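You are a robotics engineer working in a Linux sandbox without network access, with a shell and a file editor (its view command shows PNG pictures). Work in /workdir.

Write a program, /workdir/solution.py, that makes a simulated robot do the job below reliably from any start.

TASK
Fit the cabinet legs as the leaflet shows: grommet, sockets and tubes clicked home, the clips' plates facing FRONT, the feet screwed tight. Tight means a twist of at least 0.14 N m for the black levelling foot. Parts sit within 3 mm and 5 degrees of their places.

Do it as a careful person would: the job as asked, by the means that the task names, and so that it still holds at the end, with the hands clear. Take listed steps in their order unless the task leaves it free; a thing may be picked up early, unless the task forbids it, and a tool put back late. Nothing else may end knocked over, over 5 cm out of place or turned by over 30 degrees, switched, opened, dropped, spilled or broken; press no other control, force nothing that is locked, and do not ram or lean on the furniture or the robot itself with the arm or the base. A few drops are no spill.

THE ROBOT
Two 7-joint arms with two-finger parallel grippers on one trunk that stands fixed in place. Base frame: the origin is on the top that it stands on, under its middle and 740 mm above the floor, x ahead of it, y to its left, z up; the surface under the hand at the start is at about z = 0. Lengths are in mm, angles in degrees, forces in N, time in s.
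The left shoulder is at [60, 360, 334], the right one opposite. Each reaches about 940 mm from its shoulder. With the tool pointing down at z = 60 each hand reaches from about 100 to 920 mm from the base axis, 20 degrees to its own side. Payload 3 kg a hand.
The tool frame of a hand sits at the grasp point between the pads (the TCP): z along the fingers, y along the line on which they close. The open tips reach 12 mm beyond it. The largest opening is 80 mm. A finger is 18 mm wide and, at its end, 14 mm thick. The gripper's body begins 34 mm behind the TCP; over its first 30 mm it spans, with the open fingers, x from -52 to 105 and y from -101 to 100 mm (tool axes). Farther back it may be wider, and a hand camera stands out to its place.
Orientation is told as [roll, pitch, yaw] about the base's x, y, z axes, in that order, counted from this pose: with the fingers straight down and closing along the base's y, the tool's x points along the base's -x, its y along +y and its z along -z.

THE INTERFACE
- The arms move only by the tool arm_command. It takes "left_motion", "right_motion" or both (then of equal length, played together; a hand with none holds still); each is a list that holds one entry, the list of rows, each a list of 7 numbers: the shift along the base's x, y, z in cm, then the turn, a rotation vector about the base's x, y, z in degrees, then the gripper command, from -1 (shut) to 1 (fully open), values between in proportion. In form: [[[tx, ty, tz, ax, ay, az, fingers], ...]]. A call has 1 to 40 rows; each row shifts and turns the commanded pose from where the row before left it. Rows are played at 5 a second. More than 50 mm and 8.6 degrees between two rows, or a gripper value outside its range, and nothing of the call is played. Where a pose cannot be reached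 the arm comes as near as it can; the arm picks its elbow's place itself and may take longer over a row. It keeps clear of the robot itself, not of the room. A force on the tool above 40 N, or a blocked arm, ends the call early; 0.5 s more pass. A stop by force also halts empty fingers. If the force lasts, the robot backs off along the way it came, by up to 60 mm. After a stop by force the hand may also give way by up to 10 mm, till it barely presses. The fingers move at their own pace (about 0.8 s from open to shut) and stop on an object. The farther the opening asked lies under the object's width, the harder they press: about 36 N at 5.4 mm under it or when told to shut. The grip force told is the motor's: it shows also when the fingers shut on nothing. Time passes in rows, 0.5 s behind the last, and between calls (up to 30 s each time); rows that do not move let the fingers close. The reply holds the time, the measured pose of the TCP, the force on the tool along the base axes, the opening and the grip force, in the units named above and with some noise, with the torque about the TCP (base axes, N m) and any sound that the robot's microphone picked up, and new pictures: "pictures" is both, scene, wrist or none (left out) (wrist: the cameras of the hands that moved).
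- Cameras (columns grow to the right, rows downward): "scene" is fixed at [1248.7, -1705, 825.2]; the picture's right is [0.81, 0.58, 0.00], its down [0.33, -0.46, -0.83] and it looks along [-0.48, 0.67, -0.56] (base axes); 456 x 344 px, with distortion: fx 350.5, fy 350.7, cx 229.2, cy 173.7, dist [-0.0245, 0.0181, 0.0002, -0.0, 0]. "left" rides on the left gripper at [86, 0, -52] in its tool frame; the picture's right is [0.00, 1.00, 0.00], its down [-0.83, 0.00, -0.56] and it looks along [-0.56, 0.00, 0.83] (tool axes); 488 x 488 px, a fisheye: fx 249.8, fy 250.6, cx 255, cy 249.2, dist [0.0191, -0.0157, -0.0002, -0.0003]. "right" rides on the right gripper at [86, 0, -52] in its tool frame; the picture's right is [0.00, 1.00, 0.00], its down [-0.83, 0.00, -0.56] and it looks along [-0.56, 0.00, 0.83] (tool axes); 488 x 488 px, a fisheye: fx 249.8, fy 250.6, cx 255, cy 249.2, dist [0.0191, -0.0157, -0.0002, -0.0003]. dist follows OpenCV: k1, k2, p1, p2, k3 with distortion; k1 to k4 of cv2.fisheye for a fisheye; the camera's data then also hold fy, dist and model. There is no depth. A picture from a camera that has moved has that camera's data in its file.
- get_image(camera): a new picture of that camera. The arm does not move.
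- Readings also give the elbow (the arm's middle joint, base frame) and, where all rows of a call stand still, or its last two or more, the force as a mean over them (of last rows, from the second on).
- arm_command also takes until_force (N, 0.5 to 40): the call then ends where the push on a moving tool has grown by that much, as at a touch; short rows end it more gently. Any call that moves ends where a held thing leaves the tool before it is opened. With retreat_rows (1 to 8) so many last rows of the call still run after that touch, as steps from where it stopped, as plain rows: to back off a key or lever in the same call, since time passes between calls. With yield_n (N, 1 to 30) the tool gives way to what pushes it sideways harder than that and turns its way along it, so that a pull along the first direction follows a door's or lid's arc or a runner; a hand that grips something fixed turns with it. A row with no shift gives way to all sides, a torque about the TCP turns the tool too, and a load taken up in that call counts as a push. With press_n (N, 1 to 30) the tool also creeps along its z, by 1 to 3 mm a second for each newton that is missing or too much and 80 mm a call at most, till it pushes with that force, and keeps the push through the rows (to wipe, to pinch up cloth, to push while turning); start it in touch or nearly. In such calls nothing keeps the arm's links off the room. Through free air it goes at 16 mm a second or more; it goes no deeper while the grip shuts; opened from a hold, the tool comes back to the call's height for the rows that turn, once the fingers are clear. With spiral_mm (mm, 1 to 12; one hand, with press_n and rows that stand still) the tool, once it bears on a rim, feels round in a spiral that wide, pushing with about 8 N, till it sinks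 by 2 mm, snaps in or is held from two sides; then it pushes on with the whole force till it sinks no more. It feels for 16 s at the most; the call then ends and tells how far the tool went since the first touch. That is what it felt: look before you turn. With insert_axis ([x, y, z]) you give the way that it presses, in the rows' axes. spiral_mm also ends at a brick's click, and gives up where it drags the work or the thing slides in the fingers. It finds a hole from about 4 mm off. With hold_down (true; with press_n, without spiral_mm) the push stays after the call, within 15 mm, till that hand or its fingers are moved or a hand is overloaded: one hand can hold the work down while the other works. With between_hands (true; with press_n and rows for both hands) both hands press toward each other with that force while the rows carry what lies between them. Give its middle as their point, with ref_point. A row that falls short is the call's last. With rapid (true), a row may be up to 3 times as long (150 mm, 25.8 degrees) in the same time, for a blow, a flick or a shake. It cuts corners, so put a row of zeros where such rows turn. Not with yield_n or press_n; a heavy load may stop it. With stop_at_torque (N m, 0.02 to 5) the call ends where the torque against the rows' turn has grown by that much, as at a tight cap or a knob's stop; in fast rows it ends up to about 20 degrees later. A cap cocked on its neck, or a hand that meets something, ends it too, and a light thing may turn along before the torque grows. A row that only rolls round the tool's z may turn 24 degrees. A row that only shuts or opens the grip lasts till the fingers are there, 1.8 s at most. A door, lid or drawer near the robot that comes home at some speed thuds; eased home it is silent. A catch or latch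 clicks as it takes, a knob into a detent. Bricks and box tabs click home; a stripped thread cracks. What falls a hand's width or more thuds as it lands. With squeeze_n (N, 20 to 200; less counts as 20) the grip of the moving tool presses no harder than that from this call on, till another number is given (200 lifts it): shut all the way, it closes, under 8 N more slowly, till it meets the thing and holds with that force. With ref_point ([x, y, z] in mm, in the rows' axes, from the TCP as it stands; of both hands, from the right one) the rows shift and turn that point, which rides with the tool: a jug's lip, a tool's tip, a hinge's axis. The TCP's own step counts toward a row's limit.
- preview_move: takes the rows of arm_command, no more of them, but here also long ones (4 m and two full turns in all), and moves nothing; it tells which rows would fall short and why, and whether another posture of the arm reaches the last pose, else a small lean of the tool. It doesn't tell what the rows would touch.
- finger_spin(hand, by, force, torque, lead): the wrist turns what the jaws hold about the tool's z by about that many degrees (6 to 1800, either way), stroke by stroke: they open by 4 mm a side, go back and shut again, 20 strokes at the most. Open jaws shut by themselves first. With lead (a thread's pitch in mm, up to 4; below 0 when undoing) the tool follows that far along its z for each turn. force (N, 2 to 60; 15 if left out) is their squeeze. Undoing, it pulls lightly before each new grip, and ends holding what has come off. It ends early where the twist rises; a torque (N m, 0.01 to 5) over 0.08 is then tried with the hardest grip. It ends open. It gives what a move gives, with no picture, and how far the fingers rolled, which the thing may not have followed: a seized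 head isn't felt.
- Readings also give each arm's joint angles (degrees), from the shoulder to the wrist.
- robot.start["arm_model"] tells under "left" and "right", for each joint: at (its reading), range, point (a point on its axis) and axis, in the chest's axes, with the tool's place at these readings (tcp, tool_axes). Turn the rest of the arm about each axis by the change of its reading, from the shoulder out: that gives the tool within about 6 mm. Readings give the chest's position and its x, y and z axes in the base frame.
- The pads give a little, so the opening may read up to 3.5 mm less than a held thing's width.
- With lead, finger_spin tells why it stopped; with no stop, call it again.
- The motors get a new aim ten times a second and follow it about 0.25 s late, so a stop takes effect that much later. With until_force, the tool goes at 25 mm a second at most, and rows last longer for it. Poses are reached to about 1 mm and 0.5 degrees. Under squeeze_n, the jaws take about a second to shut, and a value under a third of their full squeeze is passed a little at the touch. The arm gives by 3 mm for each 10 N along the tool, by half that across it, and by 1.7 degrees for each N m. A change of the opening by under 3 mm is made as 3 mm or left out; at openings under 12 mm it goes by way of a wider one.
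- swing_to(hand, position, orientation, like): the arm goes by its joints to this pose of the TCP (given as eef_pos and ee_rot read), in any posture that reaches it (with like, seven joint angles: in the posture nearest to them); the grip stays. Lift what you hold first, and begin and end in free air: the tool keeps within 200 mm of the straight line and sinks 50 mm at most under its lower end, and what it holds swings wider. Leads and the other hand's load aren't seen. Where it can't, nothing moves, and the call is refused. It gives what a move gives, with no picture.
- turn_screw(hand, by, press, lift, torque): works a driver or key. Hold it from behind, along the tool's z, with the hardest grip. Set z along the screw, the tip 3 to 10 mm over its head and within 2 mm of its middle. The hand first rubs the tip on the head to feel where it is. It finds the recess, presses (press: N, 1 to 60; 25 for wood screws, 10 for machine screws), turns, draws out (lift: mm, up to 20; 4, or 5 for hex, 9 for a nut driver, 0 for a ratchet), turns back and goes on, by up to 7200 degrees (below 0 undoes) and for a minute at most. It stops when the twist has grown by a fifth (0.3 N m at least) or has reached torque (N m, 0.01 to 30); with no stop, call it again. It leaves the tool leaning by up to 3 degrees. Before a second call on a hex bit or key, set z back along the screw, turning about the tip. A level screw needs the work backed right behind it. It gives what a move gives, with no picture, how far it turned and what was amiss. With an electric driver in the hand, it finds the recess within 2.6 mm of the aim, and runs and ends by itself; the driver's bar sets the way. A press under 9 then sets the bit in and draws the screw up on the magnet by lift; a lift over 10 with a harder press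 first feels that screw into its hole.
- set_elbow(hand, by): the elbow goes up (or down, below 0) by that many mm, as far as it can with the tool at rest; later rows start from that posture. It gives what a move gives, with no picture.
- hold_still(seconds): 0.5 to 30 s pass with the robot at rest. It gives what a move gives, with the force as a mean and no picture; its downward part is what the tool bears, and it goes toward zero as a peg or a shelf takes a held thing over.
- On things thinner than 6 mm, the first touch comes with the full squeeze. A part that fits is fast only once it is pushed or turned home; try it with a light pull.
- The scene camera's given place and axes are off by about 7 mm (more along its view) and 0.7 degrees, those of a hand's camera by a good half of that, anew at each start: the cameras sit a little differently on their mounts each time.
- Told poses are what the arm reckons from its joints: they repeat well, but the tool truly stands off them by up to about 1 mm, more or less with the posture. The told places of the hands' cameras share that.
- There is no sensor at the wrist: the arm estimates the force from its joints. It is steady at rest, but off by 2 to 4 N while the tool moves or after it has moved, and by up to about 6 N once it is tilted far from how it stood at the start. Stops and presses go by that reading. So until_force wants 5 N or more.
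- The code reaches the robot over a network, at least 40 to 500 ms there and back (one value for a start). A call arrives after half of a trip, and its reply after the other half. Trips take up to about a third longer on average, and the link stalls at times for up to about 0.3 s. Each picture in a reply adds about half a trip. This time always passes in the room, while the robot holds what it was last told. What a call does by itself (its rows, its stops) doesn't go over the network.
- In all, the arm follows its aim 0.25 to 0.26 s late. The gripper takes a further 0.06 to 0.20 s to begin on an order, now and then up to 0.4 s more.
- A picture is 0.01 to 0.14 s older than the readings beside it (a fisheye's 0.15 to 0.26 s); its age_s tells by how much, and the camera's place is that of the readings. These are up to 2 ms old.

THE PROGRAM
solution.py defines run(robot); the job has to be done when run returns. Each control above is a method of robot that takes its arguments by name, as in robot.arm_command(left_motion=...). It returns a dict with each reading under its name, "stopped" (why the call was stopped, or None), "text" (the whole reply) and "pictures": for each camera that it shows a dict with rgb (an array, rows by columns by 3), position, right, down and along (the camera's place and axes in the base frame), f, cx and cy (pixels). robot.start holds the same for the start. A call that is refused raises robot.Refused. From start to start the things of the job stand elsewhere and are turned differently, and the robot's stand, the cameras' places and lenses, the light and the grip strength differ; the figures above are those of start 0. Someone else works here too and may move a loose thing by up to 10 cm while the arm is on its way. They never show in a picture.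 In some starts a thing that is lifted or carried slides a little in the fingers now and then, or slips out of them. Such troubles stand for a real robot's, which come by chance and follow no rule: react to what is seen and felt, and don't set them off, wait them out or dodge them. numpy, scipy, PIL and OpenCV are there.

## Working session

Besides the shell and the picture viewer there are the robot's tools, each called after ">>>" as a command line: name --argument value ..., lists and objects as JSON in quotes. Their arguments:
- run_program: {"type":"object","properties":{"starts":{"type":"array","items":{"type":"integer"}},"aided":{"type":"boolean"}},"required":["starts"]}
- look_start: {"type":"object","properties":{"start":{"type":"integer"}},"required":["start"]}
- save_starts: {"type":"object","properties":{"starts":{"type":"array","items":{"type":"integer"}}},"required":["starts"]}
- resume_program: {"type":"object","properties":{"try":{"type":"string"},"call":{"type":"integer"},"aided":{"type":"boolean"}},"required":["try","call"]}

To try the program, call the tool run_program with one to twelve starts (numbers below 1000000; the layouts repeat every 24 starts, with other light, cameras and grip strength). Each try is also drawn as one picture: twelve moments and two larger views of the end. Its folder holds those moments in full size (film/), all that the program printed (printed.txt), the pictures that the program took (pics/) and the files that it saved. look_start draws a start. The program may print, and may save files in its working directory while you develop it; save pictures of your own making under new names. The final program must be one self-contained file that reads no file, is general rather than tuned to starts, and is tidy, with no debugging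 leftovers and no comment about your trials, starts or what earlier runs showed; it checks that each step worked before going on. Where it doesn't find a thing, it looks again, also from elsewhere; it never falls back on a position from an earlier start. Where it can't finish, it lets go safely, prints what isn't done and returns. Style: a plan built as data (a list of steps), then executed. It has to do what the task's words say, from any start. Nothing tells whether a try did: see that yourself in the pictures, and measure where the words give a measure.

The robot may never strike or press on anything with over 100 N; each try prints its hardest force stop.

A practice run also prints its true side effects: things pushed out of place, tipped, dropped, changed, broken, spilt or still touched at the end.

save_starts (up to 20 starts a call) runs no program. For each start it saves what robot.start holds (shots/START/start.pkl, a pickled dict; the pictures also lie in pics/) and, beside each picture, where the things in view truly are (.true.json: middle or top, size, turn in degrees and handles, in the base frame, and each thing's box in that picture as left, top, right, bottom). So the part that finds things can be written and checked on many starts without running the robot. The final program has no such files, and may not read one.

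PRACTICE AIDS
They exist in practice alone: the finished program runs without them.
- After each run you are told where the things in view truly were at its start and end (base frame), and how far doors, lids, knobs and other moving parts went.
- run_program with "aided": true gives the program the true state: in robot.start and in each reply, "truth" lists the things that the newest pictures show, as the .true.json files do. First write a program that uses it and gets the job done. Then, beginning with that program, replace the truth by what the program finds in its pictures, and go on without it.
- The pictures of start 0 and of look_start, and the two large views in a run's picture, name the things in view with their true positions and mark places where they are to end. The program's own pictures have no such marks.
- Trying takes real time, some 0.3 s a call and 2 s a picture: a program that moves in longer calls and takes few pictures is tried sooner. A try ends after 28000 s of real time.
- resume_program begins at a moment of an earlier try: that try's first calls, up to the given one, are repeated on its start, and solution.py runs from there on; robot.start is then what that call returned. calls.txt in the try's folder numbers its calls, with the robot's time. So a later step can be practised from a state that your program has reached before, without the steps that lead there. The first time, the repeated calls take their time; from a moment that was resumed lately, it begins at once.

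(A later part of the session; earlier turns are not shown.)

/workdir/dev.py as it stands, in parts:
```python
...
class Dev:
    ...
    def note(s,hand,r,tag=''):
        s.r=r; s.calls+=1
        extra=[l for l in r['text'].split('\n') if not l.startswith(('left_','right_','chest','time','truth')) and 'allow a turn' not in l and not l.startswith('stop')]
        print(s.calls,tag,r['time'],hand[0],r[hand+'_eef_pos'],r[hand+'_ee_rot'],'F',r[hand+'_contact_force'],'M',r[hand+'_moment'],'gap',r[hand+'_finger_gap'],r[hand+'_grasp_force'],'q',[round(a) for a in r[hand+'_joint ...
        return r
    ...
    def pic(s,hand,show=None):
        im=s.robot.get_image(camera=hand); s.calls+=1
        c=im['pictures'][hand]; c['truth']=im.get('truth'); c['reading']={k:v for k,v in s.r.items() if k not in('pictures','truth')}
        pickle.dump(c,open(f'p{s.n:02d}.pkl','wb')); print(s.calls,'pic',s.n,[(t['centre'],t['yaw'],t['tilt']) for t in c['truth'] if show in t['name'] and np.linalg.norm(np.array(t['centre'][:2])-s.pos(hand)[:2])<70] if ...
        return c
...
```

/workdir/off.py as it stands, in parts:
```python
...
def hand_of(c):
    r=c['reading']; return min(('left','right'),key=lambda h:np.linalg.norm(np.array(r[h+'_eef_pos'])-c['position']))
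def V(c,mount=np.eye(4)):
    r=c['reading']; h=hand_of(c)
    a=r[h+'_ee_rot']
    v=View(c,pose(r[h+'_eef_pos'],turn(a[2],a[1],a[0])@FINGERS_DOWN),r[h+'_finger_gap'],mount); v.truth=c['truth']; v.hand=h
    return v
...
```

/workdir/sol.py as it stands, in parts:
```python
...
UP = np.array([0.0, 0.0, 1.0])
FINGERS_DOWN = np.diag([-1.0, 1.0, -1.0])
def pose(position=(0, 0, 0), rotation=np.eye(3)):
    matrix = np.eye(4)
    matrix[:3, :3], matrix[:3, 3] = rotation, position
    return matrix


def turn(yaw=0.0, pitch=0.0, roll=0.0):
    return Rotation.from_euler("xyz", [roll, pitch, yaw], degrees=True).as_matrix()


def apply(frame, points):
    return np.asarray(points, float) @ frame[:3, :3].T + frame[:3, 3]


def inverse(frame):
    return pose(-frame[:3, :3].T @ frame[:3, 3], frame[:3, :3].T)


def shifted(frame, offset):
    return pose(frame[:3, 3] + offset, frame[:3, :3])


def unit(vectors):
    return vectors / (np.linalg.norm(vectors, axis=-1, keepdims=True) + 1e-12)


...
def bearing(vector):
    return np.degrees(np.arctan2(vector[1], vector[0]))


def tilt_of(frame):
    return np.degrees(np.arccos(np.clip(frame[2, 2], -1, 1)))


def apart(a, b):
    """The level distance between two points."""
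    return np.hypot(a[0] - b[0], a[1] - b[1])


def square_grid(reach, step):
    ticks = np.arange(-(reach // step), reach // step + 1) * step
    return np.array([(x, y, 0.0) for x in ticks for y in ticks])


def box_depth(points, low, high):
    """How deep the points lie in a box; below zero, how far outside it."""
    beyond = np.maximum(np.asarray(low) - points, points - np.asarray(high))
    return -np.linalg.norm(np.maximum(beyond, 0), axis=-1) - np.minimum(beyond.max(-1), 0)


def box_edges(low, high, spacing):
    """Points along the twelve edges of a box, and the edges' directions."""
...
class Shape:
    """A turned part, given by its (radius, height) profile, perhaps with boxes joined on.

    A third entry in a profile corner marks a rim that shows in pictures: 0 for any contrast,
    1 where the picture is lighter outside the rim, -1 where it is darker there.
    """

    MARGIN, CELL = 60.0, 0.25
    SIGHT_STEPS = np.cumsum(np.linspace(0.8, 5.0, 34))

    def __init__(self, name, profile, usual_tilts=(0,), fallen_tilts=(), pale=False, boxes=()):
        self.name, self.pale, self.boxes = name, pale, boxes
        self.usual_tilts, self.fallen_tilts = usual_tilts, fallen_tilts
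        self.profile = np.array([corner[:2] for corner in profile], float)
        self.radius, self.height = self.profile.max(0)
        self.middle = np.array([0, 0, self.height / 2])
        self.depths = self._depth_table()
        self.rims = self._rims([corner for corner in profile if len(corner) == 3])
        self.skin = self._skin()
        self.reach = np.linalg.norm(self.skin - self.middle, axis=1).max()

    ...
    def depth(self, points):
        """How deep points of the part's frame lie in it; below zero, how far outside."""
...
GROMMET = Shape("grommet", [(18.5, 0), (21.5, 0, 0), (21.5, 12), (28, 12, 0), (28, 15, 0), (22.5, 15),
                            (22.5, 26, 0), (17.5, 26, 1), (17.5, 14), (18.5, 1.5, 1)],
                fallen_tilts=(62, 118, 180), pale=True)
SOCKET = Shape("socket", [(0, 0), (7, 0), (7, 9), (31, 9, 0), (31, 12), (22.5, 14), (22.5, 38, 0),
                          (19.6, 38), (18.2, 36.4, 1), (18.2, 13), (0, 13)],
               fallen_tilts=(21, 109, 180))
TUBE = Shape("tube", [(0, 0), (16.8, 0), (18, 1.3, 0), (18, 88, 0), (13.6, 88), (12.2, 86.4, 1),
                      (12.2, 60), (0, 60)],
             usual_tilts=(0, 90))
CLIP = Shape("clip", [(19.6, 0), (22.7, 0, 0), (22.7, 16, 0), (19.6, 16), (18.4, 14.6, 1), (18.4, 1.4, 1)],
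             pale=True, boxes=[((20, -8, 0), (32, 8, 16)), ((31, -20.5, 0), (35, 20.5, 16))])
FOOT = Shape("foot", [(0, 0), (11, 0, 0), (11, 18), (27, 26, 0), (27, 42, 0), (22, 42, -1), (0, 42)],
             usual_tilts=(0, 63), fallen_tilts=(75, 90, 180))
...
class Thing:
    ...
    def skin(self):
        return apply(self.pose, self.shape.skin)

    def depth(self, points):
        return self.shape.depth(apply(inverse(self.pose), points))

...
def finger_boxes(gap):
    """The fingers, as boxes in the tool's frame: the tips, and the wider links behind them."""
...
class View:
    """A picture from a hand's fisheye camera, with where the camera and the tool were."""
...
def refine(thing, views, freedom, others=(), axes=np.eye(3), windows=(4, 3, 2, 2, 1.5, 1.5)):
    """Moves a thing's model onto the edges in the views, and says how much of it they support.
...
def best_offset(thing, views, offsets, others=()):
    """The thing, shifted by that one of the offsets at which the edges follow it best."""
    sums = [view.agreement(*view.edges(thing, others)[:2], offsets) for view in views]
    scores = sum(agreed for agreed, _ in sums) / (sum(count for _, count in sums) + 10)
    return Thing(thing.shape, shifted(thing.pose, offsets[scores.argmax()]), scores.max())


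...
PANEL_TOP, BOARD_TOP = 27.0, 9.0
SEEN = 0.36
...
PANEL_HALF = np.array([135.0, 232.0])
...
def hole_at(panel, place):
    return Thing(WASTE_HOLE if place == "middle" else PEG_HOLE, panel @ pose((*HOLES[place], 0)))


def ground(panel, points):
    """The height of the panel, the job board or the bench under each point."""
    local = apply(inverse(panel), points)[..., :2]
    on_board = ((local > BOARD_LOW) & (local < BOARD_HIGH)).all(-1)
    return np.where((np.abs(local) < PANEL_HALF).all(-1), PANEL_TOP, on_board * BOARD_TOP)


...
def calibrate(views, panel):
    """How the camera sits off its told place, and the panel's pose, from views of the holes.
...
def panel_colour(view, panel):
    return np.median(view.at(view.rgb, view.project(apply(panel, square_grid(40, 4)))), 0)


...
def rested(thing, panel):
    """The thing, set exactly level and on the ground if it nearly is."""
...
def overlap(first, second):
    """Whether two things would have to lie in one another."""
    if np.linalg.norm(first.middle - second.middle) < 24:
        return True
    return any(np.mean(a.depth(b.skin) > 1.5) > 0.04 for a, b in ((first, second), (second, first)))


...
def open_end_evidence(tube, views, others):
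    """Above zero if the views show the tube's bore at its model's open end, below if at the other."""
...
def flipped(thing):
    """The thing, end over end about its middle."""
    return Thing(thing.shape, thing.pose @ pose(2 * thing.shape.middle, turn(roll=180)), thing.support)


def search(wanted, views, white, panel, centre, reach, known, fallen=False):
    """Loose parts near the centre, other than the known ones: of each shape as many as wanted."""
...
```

```bash
cd /workdir; python3 - <<'E'
s=open('src/b_shapes.py').read()
s=s.replace('''    beyond = np.maximum(np.asarray(low) - points, points - np.asarray(high))
    return -np.linalg.norm(np.maximum(beyond, 0), axis=-1) - np.minimum(beyond.max(-1), 0)
''','''    x, y, z = (np.minimum(points[..., k] - low[k], high[k] - points[..., k]) for k in range(3))
    return np.minimum(np.minimum(x, y), z)
''')
open('src/b_shapes.py','w').write(s)
E
cat > src/e_arm.py <<'E'

# ---------------------------------------------------------------------------- the arms
# A stance of a hand is (x, y, z, yaw, pitch, roll); its yaw counts on past a half turn.

class Setback(Exception):
    """Something went wrong that another attempt may put right."""


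def stance_at(position, yaw=0.0, pitch=0.0, roll=0.0):
    return np.array([*position, yaw, pitch, roll], float)


def tool_pose(stance):
    return pose(stance[:3], turn(*stance[3:]) @ FINGERS_DOWN)


def stance_of(tool, near_yaw):
    roll, pitch, yaw = Rotation.from_matrix(tool[:3, :3] @ FINGERS_DOWN).as_euler("xyz", degrees=True)
    return stance_at(tool[:3, 3], near_yaw + wrap(yaw - near_yaw), pitch, roll)


def raised(stance, by):
    return stance + stance_at(by * UP)


BODY_BOXES = [((-52, -101, -64), (105, 101, -34)), ((-60, -105, -130), (115, 105, -64)),
              ((-70, -70, -280), (70, 70, -130))]
BODY_POINTS = np.vstack([box_edges(low, high, 12.0)[0] for low, high in BODY_BOXES[:2]])


class Hand:
    """One arm with its gripper and its camera."""

    UPPER_ARM, FOREARM, ELBOW_OFFSET, WRIST_OFFSET, WRIST_TO_TCP = 326.6, 392.8, 12.1, 88.0, 207.0

    def __init__(self, robot, side):
        self.robot, self.side, self.outward = robot, side, 1 if side == "left" else -1
        model = robot.start["arm_model"][side]
        self.shoulder = np.add(robot.start["chest position"], model["point"][0])
        self.roll_range = model["range"][6]
        self.mount, self.panel, self.white = np.eye(4), None, None
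        self.fingers, self.held = 1.0, None
        self.note(robot.start)

    def note(self, reply):
        def reading(name):
            return reply[f"{self.side}_{name}"]

        roll, pitch, yaw = reading("ee_rot")
        position, self.joints = reading("eef_pos"), reading("joint angles")
        by_joints = bearing(position - self.shoulder) + self.outward * self.joints[6]
        self.stance = stance_at(position, by_joints + wrap(yaw - by_joints), pitch, roll)
        self.gap, self.twist = reading("finger_gap"), reading("moment")[2]
        self.push = reading("contact_force")[2]
        self.stopped, self.clicked = reply["stopped"], "snap" in reply["text"] or "click" in reply["text"]

    @property
    def tool(self):
        return tool_pose(self.stance)

    def strain(self, stance):
        """How awkward a stance is for the arm: near 0 if easy, infinite if out of its range."""
        tool = tool_pose(stance)
        axis = tool[:3, 2]
        hub = tool[:3, 3] - self.WRIST_TO_TCP * axis
        forearm = unit(hub - self.shoulder)
        for _ in range(4):
            offset = unit(forearm - axis * (forearm @ axis))
            span = hub - self.WRIST_OFFSET * offset - self.shoulder
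            length = np.linalg.norm(span)
            dip = np.degrees(np.arccos(np.clip(
                (length ** 2 + self.FOREARM ** 2 - self.UPPER_ARM ** 2) / (2 * length * self.FOREARM), -1, 1)))
            forearm = turn(bearing(span), dip + self.ELBOW_OFFSET - np.degrees(np.arcsin(span[2] / length)))[:, 0]
        roughly = bearing(span) - stance[3]
        roll = -self.outward * (roughly + wrap(bearing(offset @ tool[:3, :2] * (-1, 1)) - roughly))
        roll_room = min(roll - self.roll_range[0], self.roll_range[1] - roll)
        bend = np.degrees(np.arccos(forearm @ axis))
        if not 230 < length < 697 or roll_room < 20 or bend < 22:
            return np.inf
        return max(0, length - 650) / 15 + max(0, 100 - roll_room) / 40 + max(0, 45 - bend) / 8

    def yaws(self, point, step):
        """Yaws all through the wrist's range for a hand over the point, the middle one first."""
        middle = bearing(point - self.shoulder) + self.outward * np.mean(self.roll_range)
        return middle + np.array(sorted(np.arange(-(150 // step), 150 // step + 1) * step, key=abs))

    def equivalent(self, stance):
        """The same pose of the tool, with its yaw counted within the wrist's range."""
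        return stance_of(tool_pose(stance), self.yaws(stance[:3], 150)[0])

    def play(self, steps, **options):
        """Plays rows given as a shift in mm and a rotation vector."""
        rows = [[*map(float, np.divide(step, (10, 10, 10, 1, 1, 1))), self.fingers] for step in steps]
        self.note(self.robot.arm_command(**{f"{self.side}_motion": [rows]}, **options))
        if self.held and self.gap < self.held_gap - 6:
            self.held, lost = None, self.held
            raise Dropped(lost.shape, self.stance[:3])

    def steps_to(self, stance, fractions):
        poses = [tool_pose(self.stance + (stance - self.stance) * f) for f in (0, *fractions)]
        return [[*(b - a)[:3, 3], *Rotation.from_matrix(b[:3, :3] @ a[:3, :3].T).as_rotvec(degrees=True)]
                for a, b in zip(poses, poses[1:])]

    def glide(self, stance, pace=32.0, **options):
        """Goes straight to a stance, easing in and out."""
        for _ in range(5):
            way = stance - self.stance
            count = int(np.ceil(max(np.linalg.norm(way[:3]) / pace, np.abs(way[3:]).sum() / 8, 0.1)))
            speeds = np.array([0.4] + [1.0] * count + [0.5, 0.2, 0.0])
            steps = self.steps_to(stance, np.cumsum(speeds) / speeds.sum())
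            self.play(steps[:40], **options)
            if self.stopped:
                raise Setback(f"the {self.side} hand was stopped: {self.stopped}")
            miss = np.abs(stance - self.stance)
            if miss[:3].max() < 1.5 and miss[3:].max() < 1.0:
                return
        raise Setback(f"the {self.side} hand does not get to where it should")

    def feel_down(self, stance, force=6.0):
        """Goes slowly to a stance; says whether a touch stopped it."""
        count = int(np.clip(np.linalg.norm((stance - self.stance)[:3]) / 4 + 1, 2, 39))
        self.play(self.steps_to(stance, [*np.arange(1, count + 1) / count, 1.0]), until_force=force)
        return bool(self.stopped)

    def stay(self, rows=2, **options):
        self.play(np.zeros((rows, 6)), **options)

    def open(self, gap):
        self.held, fingers = None, float(min(gap, 80) / 40 - 1)
        if fingers != self.fingers:
            self.fingers = fingers
            self.stay()

    def shut(self):
        self.fingers = -1.0
        self.stay(3)
        self.held_gap = self.gap

    def ease(self):
        """Takes the push off after pressing."""
        self.play([(0, 0, 1.5, 0, 0, 0)] * 3, until_force=6)

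    def look(self):
        picture = self.robot.get_image(camera=self.side)["pictures"][self.side]
        return View(picture, self.tool, self.gap, self.mount)

    def carried(self, stance=None):
        """The part in the hand, in the base frame."""
        return Thing(self.held.shape, tool_pose(self.stance if stance is None else stance) @ self.held.pose)


class Dropped(Setback):
    def __init__(self, shape, where):
        super().__init__(f"a {shape.name} slipped out of the fingers")
        self.shape, self.where = shape, where


def viewpoint(point, distance, yaw, pitch):
    """The stance that has the point well within the camera's view, above the fingers."""
    rotation = turn(yaw, pitch) @ FINGERS_DOWN
    return stance_at(point - rotation @ (distance * np.array([-0.24, 0, 0.97]) + (86, 0, -52)), yaw, pitch)

E
cat > src/f_scene.py <<'E'

# ---------------------------------------------------------------------------- what is where

STOCK = {GROMMET: 1, SOCKET: 4, TUBE: 4, CLIP: 2, FOOT: 4}
WORK_AREA = np.array([480.0, 0.0, PANEL_TOP])
AREAS = {"right": (40, -370, 0), "left": (40, 370, 0), "panel": (20, 0, 0)}


def fixtures():
    """Points on what stays put, in the panel's frame: its edges, its corner blocks, the leaflet."""
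    half = np.array([*PANEL_HALF, 0])
    edges = box_edges(-half - (0, 0, 10), half, 6.0)[0]
    blocks = [box_edges(corner - (22, 22, 10), corner + (22, 22, 0), 6.0)[0]
              for corner in (half - (12, 12, 0)) * [(1, 1, 1), (1, -1, 1), (-1, 1, 1), (-1, -1, 1)]]
    leaflet = [(-245 - 0.58 * z, y, z - PANEL_TOP) for y in range(-280, 281, 20) for z in range(0, 281, 20)]
    return np.vstack([edges, *blocks, leaflet])


class Scene:
    """The panel and the parts as last seen, and the hands' ways among them."""

    FIXTURES = fixtures()

    def __init__(self, robot):
        self.hands = [Hand(robot, "right"), Hand(robot, "left")]
        self.panel = pose(WORK_AREA)
        self.loose, self.fitted = [], {}
        self.busy = None

    @property
    def things(self):
        return self.loose + list(self.fitted.values())

    def missing(self):
        counted = self.things + [hand.held for hand in self.hands if hand.held]
        return {shape: count - sum(thing.shape is shape for thing in counted) for shape, count in STOCK.items()}

    def obstacles(self, but=None):
        return np.vstack([apply(self.panel, self.FIXTURES)] + [t.skin for t in self.things if t is not but])

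    def room(self, stance, gap, obstacles, carried=None, inside=None):
        """The least distance from the hand, and what it carries, to the obstacles.

        A thing that is inside the open fingers has only to clear the gripper's body.
        """
        tool = tool_pose(stance)
        near = obstacles[np.linalg.norm(obstacles - apply(tool, (0, 0, -100)), axis=1) < 250]
        local, body = apply(inverse(tool), near), apply(tool, BODY_POINTS)
        depths = [box_depth(local, low, high) for low, high in finger_boxes(gap) + BODY_BOXES]
        depths.append(ground(self.panel, body) - body[:, 2])
        if carried:
            depths.append(carried.depth(near))
        if inside:
            depths.append(box_depth(apply(inverse(tool), inside.skin), *BODY_BOXES[0]) - 8)
        return -np.concatenate(depths).max()

    def column_room(self, stance, gap, obstacles, inside=None):
        """The least room on the straight way down to a stance."""
        return min(self.room(raised(stance, by), gap, obstacles, inside=inside) for by in (0, 25, 60, 110))

    def travel(self, hand, goal):
        """Takes a hand up as far as it takes to clear everything, across, and down to the goal."""
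        self.take_turn(hand)
        obstacles = self.obstacles()
        way = goal - hand.stance
        fractions = np.linspace(0, 1, 2 + int(max(np.linalg.norm(way[:3]) / 20, np.abs(way[3:]).max() / 10)))

        def clear(stance):
            carried = hand.held and hand.carried(stance)
            low = carried.skin[:, 2].min() if carried else stance[2] - 15
            return low > PANEL_TOP + 15 and self.room(stance, hand.gap, obstacles, carried) > 14

        for height in range(50, 400, 12):
            start, end = (raised(stance, max(0, height - stance[2])) for stance in (hand.stance, goal))
            if all(clear(start + (end - start) * fraction) for fraction in fractions):
                break
        if start[2] > hand.stance[2]:
            hand.glide(start, 20)
        hand.glide(end)
        if end[2] > goal[2]:
            hand.glide(goal, 15, until_force=12)

    def take_turn(self, hand):
        """Gets the other hand out of this one's way."""
        if self.busy is not hand:
            for other in self.hands:
                if other is not hand:
                    self.park(other)
            self.busy = hand

    def park(self, hand):
        self.busy = hand
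        rest = stance_at((400, hand.outward * 560, 320), hand.outward * 45)
        if np.abs(rest - hand.stance).max() > 10:
            self.travel(hand, rest)

    def views_from(self, hand, stances):
        """Pictures from those of the stances that the hand can take, each raised till it is clear."""
        views = []
        stances = sorted(stances, key=lambda stance: stance[3])
        if stances and abs(stances[0][3] - hand.stance[3]) > abs(stances[-1][3] - hand.stance[3]):
            stances.reverse()
        for stance in stances:
            while self.room(stance, 80, self.obstacles()) < 20:
                stance = raised(stance, 15)
            if hand.strain(stance) < np.inf:
                self.travel(hand, stance)
                hand.open(80)
                views.append(hand.look())
        return views

    def views_around(self, hand, point, distance, twist=0):
        yaws = hand.yaws(point, 150)[0] + np.array([-120, -40, 40, 120]) + twist
        return self.views_from(hand, [viewpoint(point, distance, yaw, -10) for yaw in yaws])

    def nearest_hand(self, point):
        return min(self.hands, key=lambda hand: apart(hand.shoulder, point))

    def locate_panel(self, hand):
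        """Finds the panel with this hand's camera, and that camera's true seat by the panel's holes."""
        for aside, distance in ((0, 380), (-80, 420), (80, 420), (0, 470)):
            views = self.views_from(hand, [viewpoint(self.panel[:3, 3] + (0, aside, 0), distance, 0, 10)])
            panel = find_panel(views[0]) if views else None
            if panel is None:
                continue
            side = hand.outward
            views += self.views_from(hand, [
                viewpoint(apply(panel, (x, side * y, 0)), distance, side * yaw, pitch)
                for x, y, distance, yaw, pitch in ((0, 110, 190, -30, 0), (-60, 60, 150, 30, -10),
                                                   (0, 60, 230, 80, -15), (30, 140, 160, 120, 0),
                                                   (-10, 40, 220, 165, 5))])
            mount, panel, unexplained = calibrate(views, panel)
            if unexplained < 0.7:
                hand.mount, hand.panel, self.panel = mount, panel, panel
                hand.white = panel_colour(views[0], panel)
                return
        raise Setback("the panel is not to be seen")

    def survey(self, centre, reach=220, distance=290, twist=0, fallen=False):
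        """Looks at an area from four sides, and takes the loose parts there as they are now."""
        hand = self.nearest_hand(centre)
        views = self.views_around(hand, centre, distance, twist)
        if len(views) > 1:
            self.loose = [thing for thing in self.loose if np.abs(thing.middle - centre)[:2].max() > reach - 15]
            self.loose += search(self.missing(), views, hand.white, hand.panel, centre, reach, self.things, fallen)

    def seek(self, shape, near=None):
        """Looks for a missing part: round the given point first, then everywhere, ever more closely."""
        looks = [] if near is None else [((near[0], near[1], PANEL_TOP), 150, 240, 0)]
        looks += [(apply(self.panel, area), 220, 290, 20) for area in AREAS.values()]
        looks += [(apply(self.panel, (x, y, 0)), 140, 220, -20)
                  for y in (400, -400, 130, -130, 600, -600) for x in (-90, 130)]
        for centre, reach, distance, twist in looks:
            if self.missing()[shape] > 0:
                self.survey(np.array(centre), reach, distance, twist, fallen=True)

E
cat > src/g_job.py <<'E'

# ---------------------------------------------------------------------------- the job

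@dataclass(frozen=True)
class Fit:
    """How a part is held and where it goes. Heights are of its lower end, over the panel's top."""
    base: Shape | None      # the part that it goes into or onto; None for a hole
    grip: float             # the grasp point's height on the part
    width: float
    entry: float            # where it meets what it goes into
    seat: float


FITS = {GROMMET: Fit(None, 29, 45, 0, -12), SOCKET: Fit(None, 32, 45, 0, -9),
        TUBE: Fit(SOCKET, 78, 36, 29, 4.5), CLIP: Fit(TUBE, 19, 45, 92.5, 29),
        FOOT: Fit(TUBE, 35, 54, 92.5, 72.3)}


@dataclass
class Grasp:
    """A way to take a thing. A thing that does not stand has to be set down turned by swing."""
    hand: Hand
    thing: Thing
    stance: np.ndarray
    width: float
    opening: float = 80.0
    swing: float = 0.0
    merit: float = 0.0

    @property
    def hold(self):
        return inverse(tool_pose(self.stance)) @ self.thing.pose


class Job(Scene):

    # ------------------------------------------------------------------ looking

    def find_panel(self):
        for hand in self.hands:
            self.locate_panel(hand)

    def find_parts(self):
        for side in ("left", "right"):
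            self.survey(apply(self.panel, AREAS[side]))
        for shape in STOCK:
            self.seek(shape)

    def seat(self, hand, shape, place):
        """The pose of a part that is home."""
        return hole_at(hand.panel, place).pose @ pose(FITS[shape].seat * UP)

    def refind(self, thing, view, reach, freedom, also=()):
        """Fits a thing anew in a view, within reach of where it was."""
        others = [other for other in self.things if other.shape is not thing.shape or not overlap(other, thing)]
        others += also
        moved = best_offset(thing, [view], square_grid(reach, 1.0), others)
        return refine(moved, [view], freedom, others)

    def inspect(self, thing):
        """Looks closely at a thing that does not stand, from its ends and its side."""
        hand, heading = self.nearest_hand(thing.middle), bearing(thing.pose[:3, 2])
        for distance, pitch, aside in ((170, -22, 0), (210, -12, 35), (150, -30, -25)):
            views = self.views_from(hand, [hand.equivalent(viewpoint(thing.middle, distance, heading + yaw, pitch))
                                           for yaw in np.array([0, 100, 180, 260]) + aside])
            if len(views) < 2:
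                continue
            others = [other for other in self.things if other is not thing]
            seen = refine(best_offset(thing, views, square_grid(9, 1.5), others), views, (3, 3, 3, 8, 8, 8), others,
                          windows=(7, 5, 4, 3, 2, 2, 1.5))
            if seen.support < SEEN:
                break
            evidence = open_end_evidence(seen, views, others) if thing.shape is TUBE else 1.0
            if abs(evidence) > 0.25:
                thing.pose = rested(seen if evidence > 0 else flipped(seen), self.panel).pose
                return
        self.lose(thing)

    def lose(self, thing):
        self.loose.remove(thing)
        self.seek(thing.shape, thing.middle)
        raise Setback(f"a {thing.shape.name} is not where it was")

    def measure_hold(self, hand, view):
        """Fits the part in the fingers anew, in case it sits off or has slid."""
        expected, axes = hand.carried(), view.tool[:3, :3]
        spin = 3 if expected.shape is CLIP else 0
        seen = refine(expected, [view], (2, 0.3, 0.15, 0.1, 0.15, spin), axes=axes)
        shifts = square_grid(12, 1.0)[:, (0, 2, 1)] @ axes.T
        starts = [best_offset(Thing(expected.shape, view.tool @ pose(rotation=turn(0, lean)) @ hand.held.pose),
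                              [view], shifts) for lean in range(-24, 25, 4)]
        slid = max((refine(start, [view], (3, 0.3, 3, 0.1, 4, spin), axes=axes)
                    for start in sorted(starts, key=lambda start: -start.support)[:4] + [seen]),
                   key=lambda thing: thing.support)
        if slid.support > seen.support + 0.08:
            seen = slid
        if seen.support > 0.25:
            hand.held = Thing(seen.shape, inverse(view.tool) @ seen.pose, seen.support)

    # ------------------------------------------------------------------ taking

    def grasps(self, hand, thing):
        """All the ways in which a hand might close on a thing."""
        shape, tilt, fit = thing.shape, tilt_of(thing.pose), FITS[thing.shape]
        centre = apply(thing.pose, fit.grip * UP)
        if shape is CLIP:
            heading = bearing(thing.pose[:3, 0])
            for yaw in (0, 180, -20, 20, 160, 200):
                yield Grasp(hand, thing, stance_at(centre, heading + yaw), fit.width, merit=-abs(wrap(2 * yaw)) / 20)
            for yaw in (-90, 90):
                yield Grasp(hand, thing, stance_at(centre + 6.1 * thing.pose[:3, 0], heading + yaw), 57.7, merit=-1)
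        elif tilt < 10:
            for yaw in hand.yaws(centre, 15):
                yield Grasp(hand, thing, stance_at(centre, yaw), fit.width)
        else:
            heading = bearing(thing.pose[:3, 2])
            for grip in (72, 64, 56, 48) if shape is TUBE else (min(fit.grip, shape.height - 6),):
                centre = apply(thing.pose, grip * UP)
                centre[2] = max(centre[2] + 2, ground(self.panel, centre) + 19)
                for sense, pitch in itertools.product((1, -1), range(-25, 51, 5)):
                    yield Grasp(hand, thing, stance_at(centre, heading + 90 + 90 * sense, pitch), fit.width,
                                swing=sense * tilt)

    def placings(self, hand, hold, target, spin_free):
        """The stances in which a hand has a part, held like this, at the target; the easiest first."""
        stance = hand.equivalent(stance_of(target @ inverse(hold), 0))
        spins = hand.yaws(target[:3, 3], 15) - stance[3] if spin_free else (0,)
        stances = [stance_of(target @ pose(rotation=turn(spin)) @ inverse(hold), stance[3] + spin) for spin in spins]
        return sorted((s for s in stances if hand.strain(s) < np.inf), key=hand.strain)

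    def best_grasp(self, things, place):
        """The grasp with the most room and ease; one that goes straight to the place comes first."""
        options = []
        for thing, hand in itertools.product(things, self.hands):
            obstacles = self.obstacles(but=thing)
            for grasp in self.grasps(hand, thing):
                grasp.stance = hand.equivalent(grasp.stance)
                strain = hand.strain(grasp.stance)
                if strain == np.inf or abs(grasp.stance[4] + grasp.swing) > 78:
                    continue
                room, grasp.opening = max((min(self.column_room(grasp.stance, gap, obstacles, thing), cap), gap)
                                          for gap, cap in ((min(80, grasp.width + 22), 16), (grasp.width + 10, 7)))
                if grasp.swing:
                    setting = stance_at(grasp.hold[:3, 3] @ -grasp.hold[:3, :3], 0, grasp.stance[4] + grasp.swing)
                    room = min(room, apply(tool_pose(setting), BODY_POINTS)[:, 2].min() + 5)
                    grasp.merit -= 30 + abs(setting[4]) / 20
                else:
                    stances = self.placings(hand, grasp.hold, self.seat(hand, thing.shape, place),
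                                            thing.shape is not CLIP)
                    grasp.merit -= hand.strain(stances[0]) if stances else 15
                across = abs(apply(inverse(self.panel), thing.middle)[1])
                grasp.merit += room - strain - across / 60 - 60 * (room < 2) - 2 * (hand is not self.busy)
                options.append(grasp)
        if not options:
            raise Setback(f"no {things[0].shape.name} is within reach")
        return max(options, key=lambda grasp: grasp.merit)

    def pick(self, grasp):
        """Looks at the thing once more from just above it, closes on it and checks the grip."""
        hand, thing, hold = grasp.hand, grasp.thing, grasp.hold
        turning = 5 if thing.shape is CLIP or grasp.swing else 0
        self.travel(hand, raised(grasp.stance, thing.skin[:, 2].max() + 36 - grasp.stance[2]))
        hand.open(grasp.opening)
        seen = self.refind(thing, hand.look(), 6, (3, 3, 0.2, 0, 0, turning))
        if seen.support < SEEN:
            self.lose(thing)
        thing.pose = seen.pose
        stance = stance_of(thing.pose @ inverse(hold), grasp.stance[3])
        hand.glide(raised(stance, hand.stance[2] - stance[2] - 8))
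        if hand.feel_down(stance) and hand.stance[2] > stance[2] + 3:
            hand.glide(raised(hand.stance, 40), 10)
            self.lose(thing)
        hand.shut()
        if abs(hand.gap - grasp.width) > 3.5:
            hand.open(grasp.opening)
            hand.glide(raised(hand.stance, 40), 10)
            self.lose(thing)
        self.loose.remove(thing)
        hold = inverse(hand.tool) @ thing.pose
        hold[1, 3] = grasp.hold[1, 3] if thing.shape is CLIP and grasp.width > 50 else 0
        hand.held = Thing(thing.shape, hold)
        hand.glide(raised(hand.stance, 14), 6)

    def set_down(self, hand):
        """Stands the part in the hand on a free spot of the panel, where both hands can take it."""
        obstacles, options = self.obstacles(), []
        for x, y in itertools.product((-20, 20, 60), (-80, -40, 0, 40, 80)):
            target = hand.panel @ pose((x, y, 0))
            free = -Thing(hand.held.shape, target).depth(obstacles).max()
            for stance in self.placings(hand, hand.held.pose, target, True):
                room = min(self.column_room(stance, 80, obstacles), free - 15, 25)
                options.append((room - 2 * hand.strain(stance) - np.hypot(x - 20, y) / 40, stance))
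        stance = max(options, key=lambda option: option[0])[1]
        self.travel(hand, raised(stance, 25))
        target = hand.carried(stance).middle
        self.measure_hold(hand, hand.look())
        shape, lean = hand.held.shape, hand.carried().pose[:3, 2]
        upright = Rotation.align_vectors([UP], [lean])[0].as_matrix() @ hand.carried().pose[:3, :3]
        stance = stance_of(pose((*target[:2], PANEL_TOP), upright) @ inverse(hand.held.pose), stance[3])
        hand.glide(raised(stance, 12))
        hand.feel_down(raised(stance, -4), 5)
        thing = rested(hand.carried(), self.panel)
        hand.open(hand.gap + 20)
        self.loose.append(thing)
        hand.glide(raised(hand.stance, thing.skin[:, 2].max() + 30 - hand.stance[2]), 12)

    def fetch(self, shape, place):
        """Gets a part of this shape, upright, into a hand that can take it to the place."""
        for hand in self.hands:
            if hand.held:
                return hand
        for _ in range(4):
            if not any(thing.shape is shape for thing in self.loose):
                self.seek(shape)
            things = [thing for thing in self.loose if thing.shape is shape]
            if not things:
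                raise Setback(f"no {shape.name} is to be seen")
            grasp = self.best_grasp(things, place)
            if grasp.swing:
                self.inspect(grasp.thing)
                grasp = self.best_grasp([grasp.thing], place)
            self.pick(grasp)
            hand = grasp.hand
            if not grasp.swing and self.placings(hand, hand.held.pose, self.seat(hand, shape, place), shape is not CLIP):
                return hand
            self.set_down(hand)
        raise Setback(f"no {shape.name} comes to hand")

    # ------------------------------------------------------------------ fitting

    def enter(self, hand, place):
        """Lines the part in the hand up with its place by eye, and starts it there.

        Gives the stance in which the part is home.
        """
        shape = hand.held.shape
        fit, seat, obstacles = FITS[shape], self.seat(hand, shape, place), self.obstacles()
        stances = self.placings(hand, hand.held.pose, seat, shape is not CLIP)
        over = fit.entry - fit.seat
        stance = min(stances, key=lambda s: hand.strain(s) + abs(s[3] - hand.stance[3]) / 90
                     - min(10, self.room(raised(s, over), hand.gap, obstacles)))
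        spun = tool_pose(stance) @ hand.held.pose
        self.travel(hand, raised(stance, over + 50))
        view = hand.look()
        self.measure_hold(hand, view)
        base = Thing(fit.base, self.seat(hand, fit.base, place)) if fit.base else hole_at(hand.panel, place)
        seen = self.refind(base, view, 3, (2, 2, 0.2, 0, 0, 0), [hand.carried()])
        if seen.support < 0.25:
            raise Setback(f"the place for the {shape.name} is not to be seen")
        target = shifted(spun, (seen.pose - base.pose)[:3, 3] * (1, 1, 0))
        home = stance_of(target @ inverse(hand.held.pose), stance[3])
        if shape is not CLIP:
            home = stance_of(target @ pose(rotation=turn(stance[3] - home[3])) @ inverse(hand.held.pose), stance[3])
        hand.glide(raised(home, over + 8), 15)
        hand.glide(raised(home, over + 5))
        lowest = raised(home, 18 if shape is CLIP else -1)
        for radius in (3, 5, None):
            if not hand.feel_down(lowest) or hand.stance[2] < home[2] + over - 4:
                return home
            if radius:
                hand.stay(2, press_n=9, spiral_mm=radius)
                if hand.clicked:
                    return home
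                hand.ease()
        hand.glide(raised(home, over + 20), 8)
        raise Setback(f"the {shape.name} does not go in")

    def let_go(self, hand, place):
        """Leaves the part in its place, and gives it as it is seen from above."""
        shape = hand.held.shape
        hand.open(hand.gap + 14)
        expected = self.fitted[shape, place] = Thing(shape, self.seat(hand, shape, place))
        top = PANEL_TOP + max(FITS[shape].seat + shape.height, FITS[shape].entry)
        hand.glide(raised(hand.stance, top + 40 - hand.stance[2]), 12)
        return self.refind(expected, hand.look(), 3, (1, 1, 4, 0, 0, 5 * (shape is CLIP)))

    def click_in(self, shape, place):
        hand = self.fetch(shape, place)
        home = self.enter(hand, place)
        for force in (22, 27, 30):
            if hand.clicked:
                break
            hand.stay(12, press_n=force)
        clicked = hand.clicked
        hand.ease()
        self.let_go(hand, place)

    def slip_on(self, shape, place):
        hand = self.fetch(shape, place)
        self.enter(hand, place)
        self.let_go(hand, place)

    def screw_in(self, shape, place):
        hand = self.fetch(shape, place)
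        self.enter(hand, place)
        self.let_go(hand, place)

    def clear_hands(self):
        for hand in self.hands:
            self.park(hand)


LEGS = ("right rear", "right front", "left front", "left rear")
PLAN = [
    (Job.find_panel,),
    (Job.find_parts,),
    (Job.click_in, GROMMET, "middle"),
    *[(Job.click_in, SOCKET, place) for place in ("left front", "left rear", "right front", "right rear")],
    *[(Job.click_in, TUBE, place) for place in LEGS],
    *[(Job.slip_on, CLIP, place) for place in ("left front", "right front")],
    *[(Job.screw_in, FOOT, place) for place in LEGS],
    (Job.clear_hands,),
]


def run(robot):
    job = Job(robot)
    for action, *arguments in PLAN:
        for attempt in range(4):
            try:
                action(job, *arguments)
                break
            except Setback as setback:
                print(setback)
        else:
            return
E
cat > src/z_dev.py <<'E'


# ==== dev harness ====
import sys; sys.path.insert(0, '/workdir')
import harness
run = harness.wrap(globals())
E
cat > harness.py <<'E'
import pickle, time, os, traceback, json
import numpy as np
np.set_printoptions(precision=1,suppress=True,linewidth=250)
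def short(t): return t['name'].split()[-1]
class Proxy:
    def __init__(s,robot):
        s._r=robot; s.start=robot.start; s.Refused=robot.Refused; s.calls=0; s.n=0; s.last=robot.start; s.f=open('log.txt','w'); s.truth=None; s.G=None
        for t in [robot.start]: s.see(t)
    def log(s,*a): print(*a,file=s.f,flush=True)
    def see(s,r):
        if r.get('truth'): s.truth=r['truth']
    def near(s,p,rad=30,name=None):
        return [t for t in (s.truth or []) if 'centre' in t and np.hypot(t['centre'][0]-p[0],t['centre'][1]-p[1])<rad and (name is None or short(t)==name) and short(t) in('tube','foot','socket','clip','grommet')]
    def get_image(s,camera):
        im=s._r.get_image(camera=camera); s.calls+=1; s.see(im)
        c=dict(im['pictures'][camera]); c['truth']=im.get('truth'); c['reading']={k:v for k,v in s.last.items() if k not in('pictures','truth','arm_model')}
        j=s.G.get('_job')
        if j:
            h=[h for h in j.hands if h.side==camera][0]; c['mount']=h.mount; c['panel']=h.panel; c['white']=h.white
            c['held']=h.held and (h.held.shape.name,h.held.pose); c['things']=[(t.shape.name,t.pose) for t in j.things]
        pickle.dump(c,open(f'p{s.n:02d}.pkl','wb')); s.log(f'  #{s.calls} pic {s.n}'); s.n+=1
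        return im
    def __getattr__(s,name):
        fn=getattr(s._r,name)
        def call(**kw):
            r=fn(**kw); s.calls+=1; s.see(r)
            if 'left_eef_pos' not in r: return r
            s.last=r
            h=kw.get('hand') or ('left' if 'left_motion' in kw else 'right')
            o={k:v for k,v in kw.items() if 'motion' not in k and k!='hand'}
            extra=[l[:150] for l in r['text'].split('\n') if not l.startswith(('left_','right_','chest','time','truth','stop')) and 'allow a turn' not in l]
            T=[(short(t)[:2],*[round(x,1) for x in t['centre']],t['yaw'],t['tilt']) for t in s.near(r[h+'_eef_pos'],25)]
            n=len(kw[h+'_motion'][0]) if h+'_motion' in kw else name
            s.log(f"  #{s.calls} t{r['time']:.0f} {h[0]} {n}{o or ''}",np.array(r[h+'_eef_pos']),np.array(r[h+'_ee_rot']),'F',np.array(r[h+'_contact_force']),'Mz',r[h+'_moment'][2],'gap',r[h+'_finger_gap'],'q',[round(a) for a in r[h+'_joint angles']],('STOP '+r['stopped'][:170]) if r['stopped'] else '',extra or '','T',T or '')
            return r
        return call
def wrap(G):
    orig=G['run']; Job=G['Job']
    def run(robot):
        P=Proxy(robot); P.G=G; G['_P']=P
        def fmt(t):
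            if t is None: return 'None'
            s=f"{t.shape.name} {t.middle} tilt {G['tilt_of'](t.pose):.1f} sup {t.support:.2f}"
            mid=t.middle+(t.pose[:3,0]*6.1 if t.shape.name=='clip' else 0)
            if t.shape.name=='clip': s+=f" yaw {G['bearing'](t.pose[:3,0]):.1f}"
            T=P.near(mid,40,t.shape.name)
            if T:
                u=min(T,key=lambda u:np.linalg.norm(mid-u['centre'])); s+=f" ERR {mid-u['centre']} ttilt {u['tilt']}"+(f" tyaw {u['yaw']-90}" if t.shape.name=='clip' else '')
            return s
        def patch(cls,name,after=None,before=None):
            if not hasattr(cls,name): return
            f=getattr(cls,name); f=getattr(f,'_orig',f)
            def g(self,*a,**k):
                if before: before(self,*a)
                r=f(self,*a,**k)
                if after: after(self,r,*a)
                return r
            g._orig=f; g.__name__=f.__name__; setattr(cls,name,g)
        patch(Job,'__init__',lambda j,r,*a:G.__setitem__('_job',j))
        patch(Job,'refind',lambda j,r,t,*a:P.log('REFIND',fmt(r),'moved',r.middle-t.middle))
        patch(Job,'measure_hold',lambda j,r,h,v:P.log('HOLD',fmt(h.carried()),'sup',round(h.held.support,2),'shift',h.held.middle-P.before),lambda j,h,v:setattr(P,'before',h.held.middle))
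        patch(Job,'survey',lambda j,r,c,*a:[P.log('SURVEY',c)]+[P.log('   found',fmt(t)) for t in j.loose if G['apart'](t.middle,c)<280])
        patch(Job,'inspect',lambda j,r,t:P.log('INSPECT',fmt(t),'heading',round(G['bearing'](t.pose[:3,2]))))
        patch(Job,'best_grasp',lambda j,g,*a:P.log('GRASP',g.hand.side,g.stance,'open',g.opening,'swing',round(g.swing),'merit',round(g.merit,1)))
        patch(Job,'locate_panel',lambda j,r,h:P.log('PANEL',h.side,h.panel[:3,3],round(G['bearing'](h.panel[:3,0]),2),'mount',h.mount[:3,3]))
        def step(f):
            def g(job,*a):
                P.log('STEP',f.__name__,*[getattr(x,'name',x) for x in a],'at call',P.calls)
                try: return f(job,*a)
                except G['Setback'] as e: P.log('SETBACK',e); raise
            g.__name__=f.__name__; g.__doc__=f.__doc__; return g
        plan=list(G['PLAN']); G['PLAN'][:]=[(step(s[0]),*s[1:]) for s in plan]
        t=time.time()
        try: orig(P)
        except Exception: P.log('CRASH',traceback.format_exc()); print(traceback.format_exc()[-700:])
        finally: G['PLAN'][:]=plan
        P.log('END',P.calls,'calls',P.n,'pics',round(time.time()-t),'s real',round(time.process_time()),'cpu')
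    return run
E
cat > build.sh <<'E'
#!/bin/bash
cd /workdir; cat src/[a-y]_*.py > sol.py
if [ "$1" = dev ]; then cat sol.py src/z_dev.py > solution.py; fi
if [ "$1" = final ]; then cp sol.py solution.py; fi
python3 -c "import sol"
E
./build.sh dev; python3 - <<'E'
from off import *
class R: start=pickle.load(open('shots/0/start.pkl','rb'))
j=Job(R)
for h in j.hands:
    print(h.stance,h.shoulder,h.yaws(h.stance[:3],75),[round(float(h.strain(stance_at(h.stance[:3],y))),1) for y in h.yaws(h.stance[:3],75)])
E
```

```text
[552.9 103.7 290.7   0.1  -0.1   0. ] [  59.9 -360.2  333.9] [ 88.26  13.26 163.26 -61.74 238.26] [0.0, 0.3, 0.3, inf, inf]
[409.4 546.5 359.4   0.1  -0.1   0. ] [ 59.9 359.8 333.9] [ -16.89  -91.89   58.11 -166.89  133.11] [0.0, 0.3, 0.3, inf, inf]
```

>>> run_program --starts '[2]' --aided true

```text
start 2: the program ran to its end; ended at 533 s after 255 calls; force stops 0; side effects: none; picture: runs/014_start2/film.png
truly, at the start (base frame, mm): white plinth clip middle [566.0, -295.0, 17.0], turned 90.0 degrees; white plinth clip middle [566.0, -390.0, 17.0], turned 90.0 degrees; grey leg socket middle [380.0, -295.0, 29.0], turned 90.0 degrees; black leg tube middle [375.0, 315.0, 53.0], turned 90.0 degrees; black levelling foot middle [528.0, 322.0, 30.0], turned -124.0 degrees; grey leg socket middle [380.0, -390.0, 29.0], turned 90.0 degrees; black leg tube middle [375.0, 400.0, 53.0], turned 90.0 degrees; black levelling foot middle [434.0, 481.0, 20.0], turned -176.0 degrees; grey leg socket middle [475.0, -295.0, 29.0], turned 90.0 degrees; black leg tube middle [450.0, 315.0, 53.0], turned 90.0 degrees; black levelling foot middle [690.0, 302.0, 30.0], turned 58.0 degrees; grey leg socket middle [475.0, -390.0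, 29.0], turned 90.0 degrees; black leg tube middle [450.0, 400.0, 53.0], turned 90.0 degrees; black levelling foot middle [645.0, 403.0, 30.0], turned 90.0 degrees; white waste grommet middle [655.0, -340.0, 22.0], turned 90.0 degrees; cabinet bottom panel middle [480.0, 10.0, 18.0], turned 90.0 degrees
truly, at the end (base frame, mm): white plinth clip middle [566.0, -295.0, 17.0], turned 90.0 degrees; white plinth clip middle [566.0, -390.0, 17.0], turned 90.0 degrees; grey leg socket middle [380.0, -295.0, 29.0], turned 90.0 degrees; black leg tube middle [375.0, 315.0, 53.0], turned 90.0 degrees; black levelling foot middle [528.0, 322.0, 30.0], turned -124.0 degrees; grey leg socket middle [380.0, -390.0, 29.0], turned 90.0 degrees; black leg tube middle [375.0, 400.0, 53.0], turned 90.0 degrees; black levelling foot middle [434.0, 481.0, 20.0], turned -176.0 degrees; grey leg socket middle [475.0, -295.0, 29.0], turned 90.0 degrees; black leg tube middle [450.0, 315.0, 53.0], turned 90.0 degrees; black levelling foot middle [690.0, 302.0, 30.0], turned 58.0 degrees; grey leg socket middle [475.0, -390.0, 29.0], turned 90.0 degrees; black leg tube middle [450.0, 400.0, 53.0], turned 90.0 degrees; black levelling foot middle [645.0, 403.0, 30.0], turned 90.0 degrees; white waste grommet middle [540.0, 50.0, 40.0], turned 174.0 degrees; joinery job board middle [515.0, 10.0, 10.0], turned 90.0 degrees
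no grommet comes to hand
no grommet comes to hand
no grommet comes to hand
no grommet comes to hand
```

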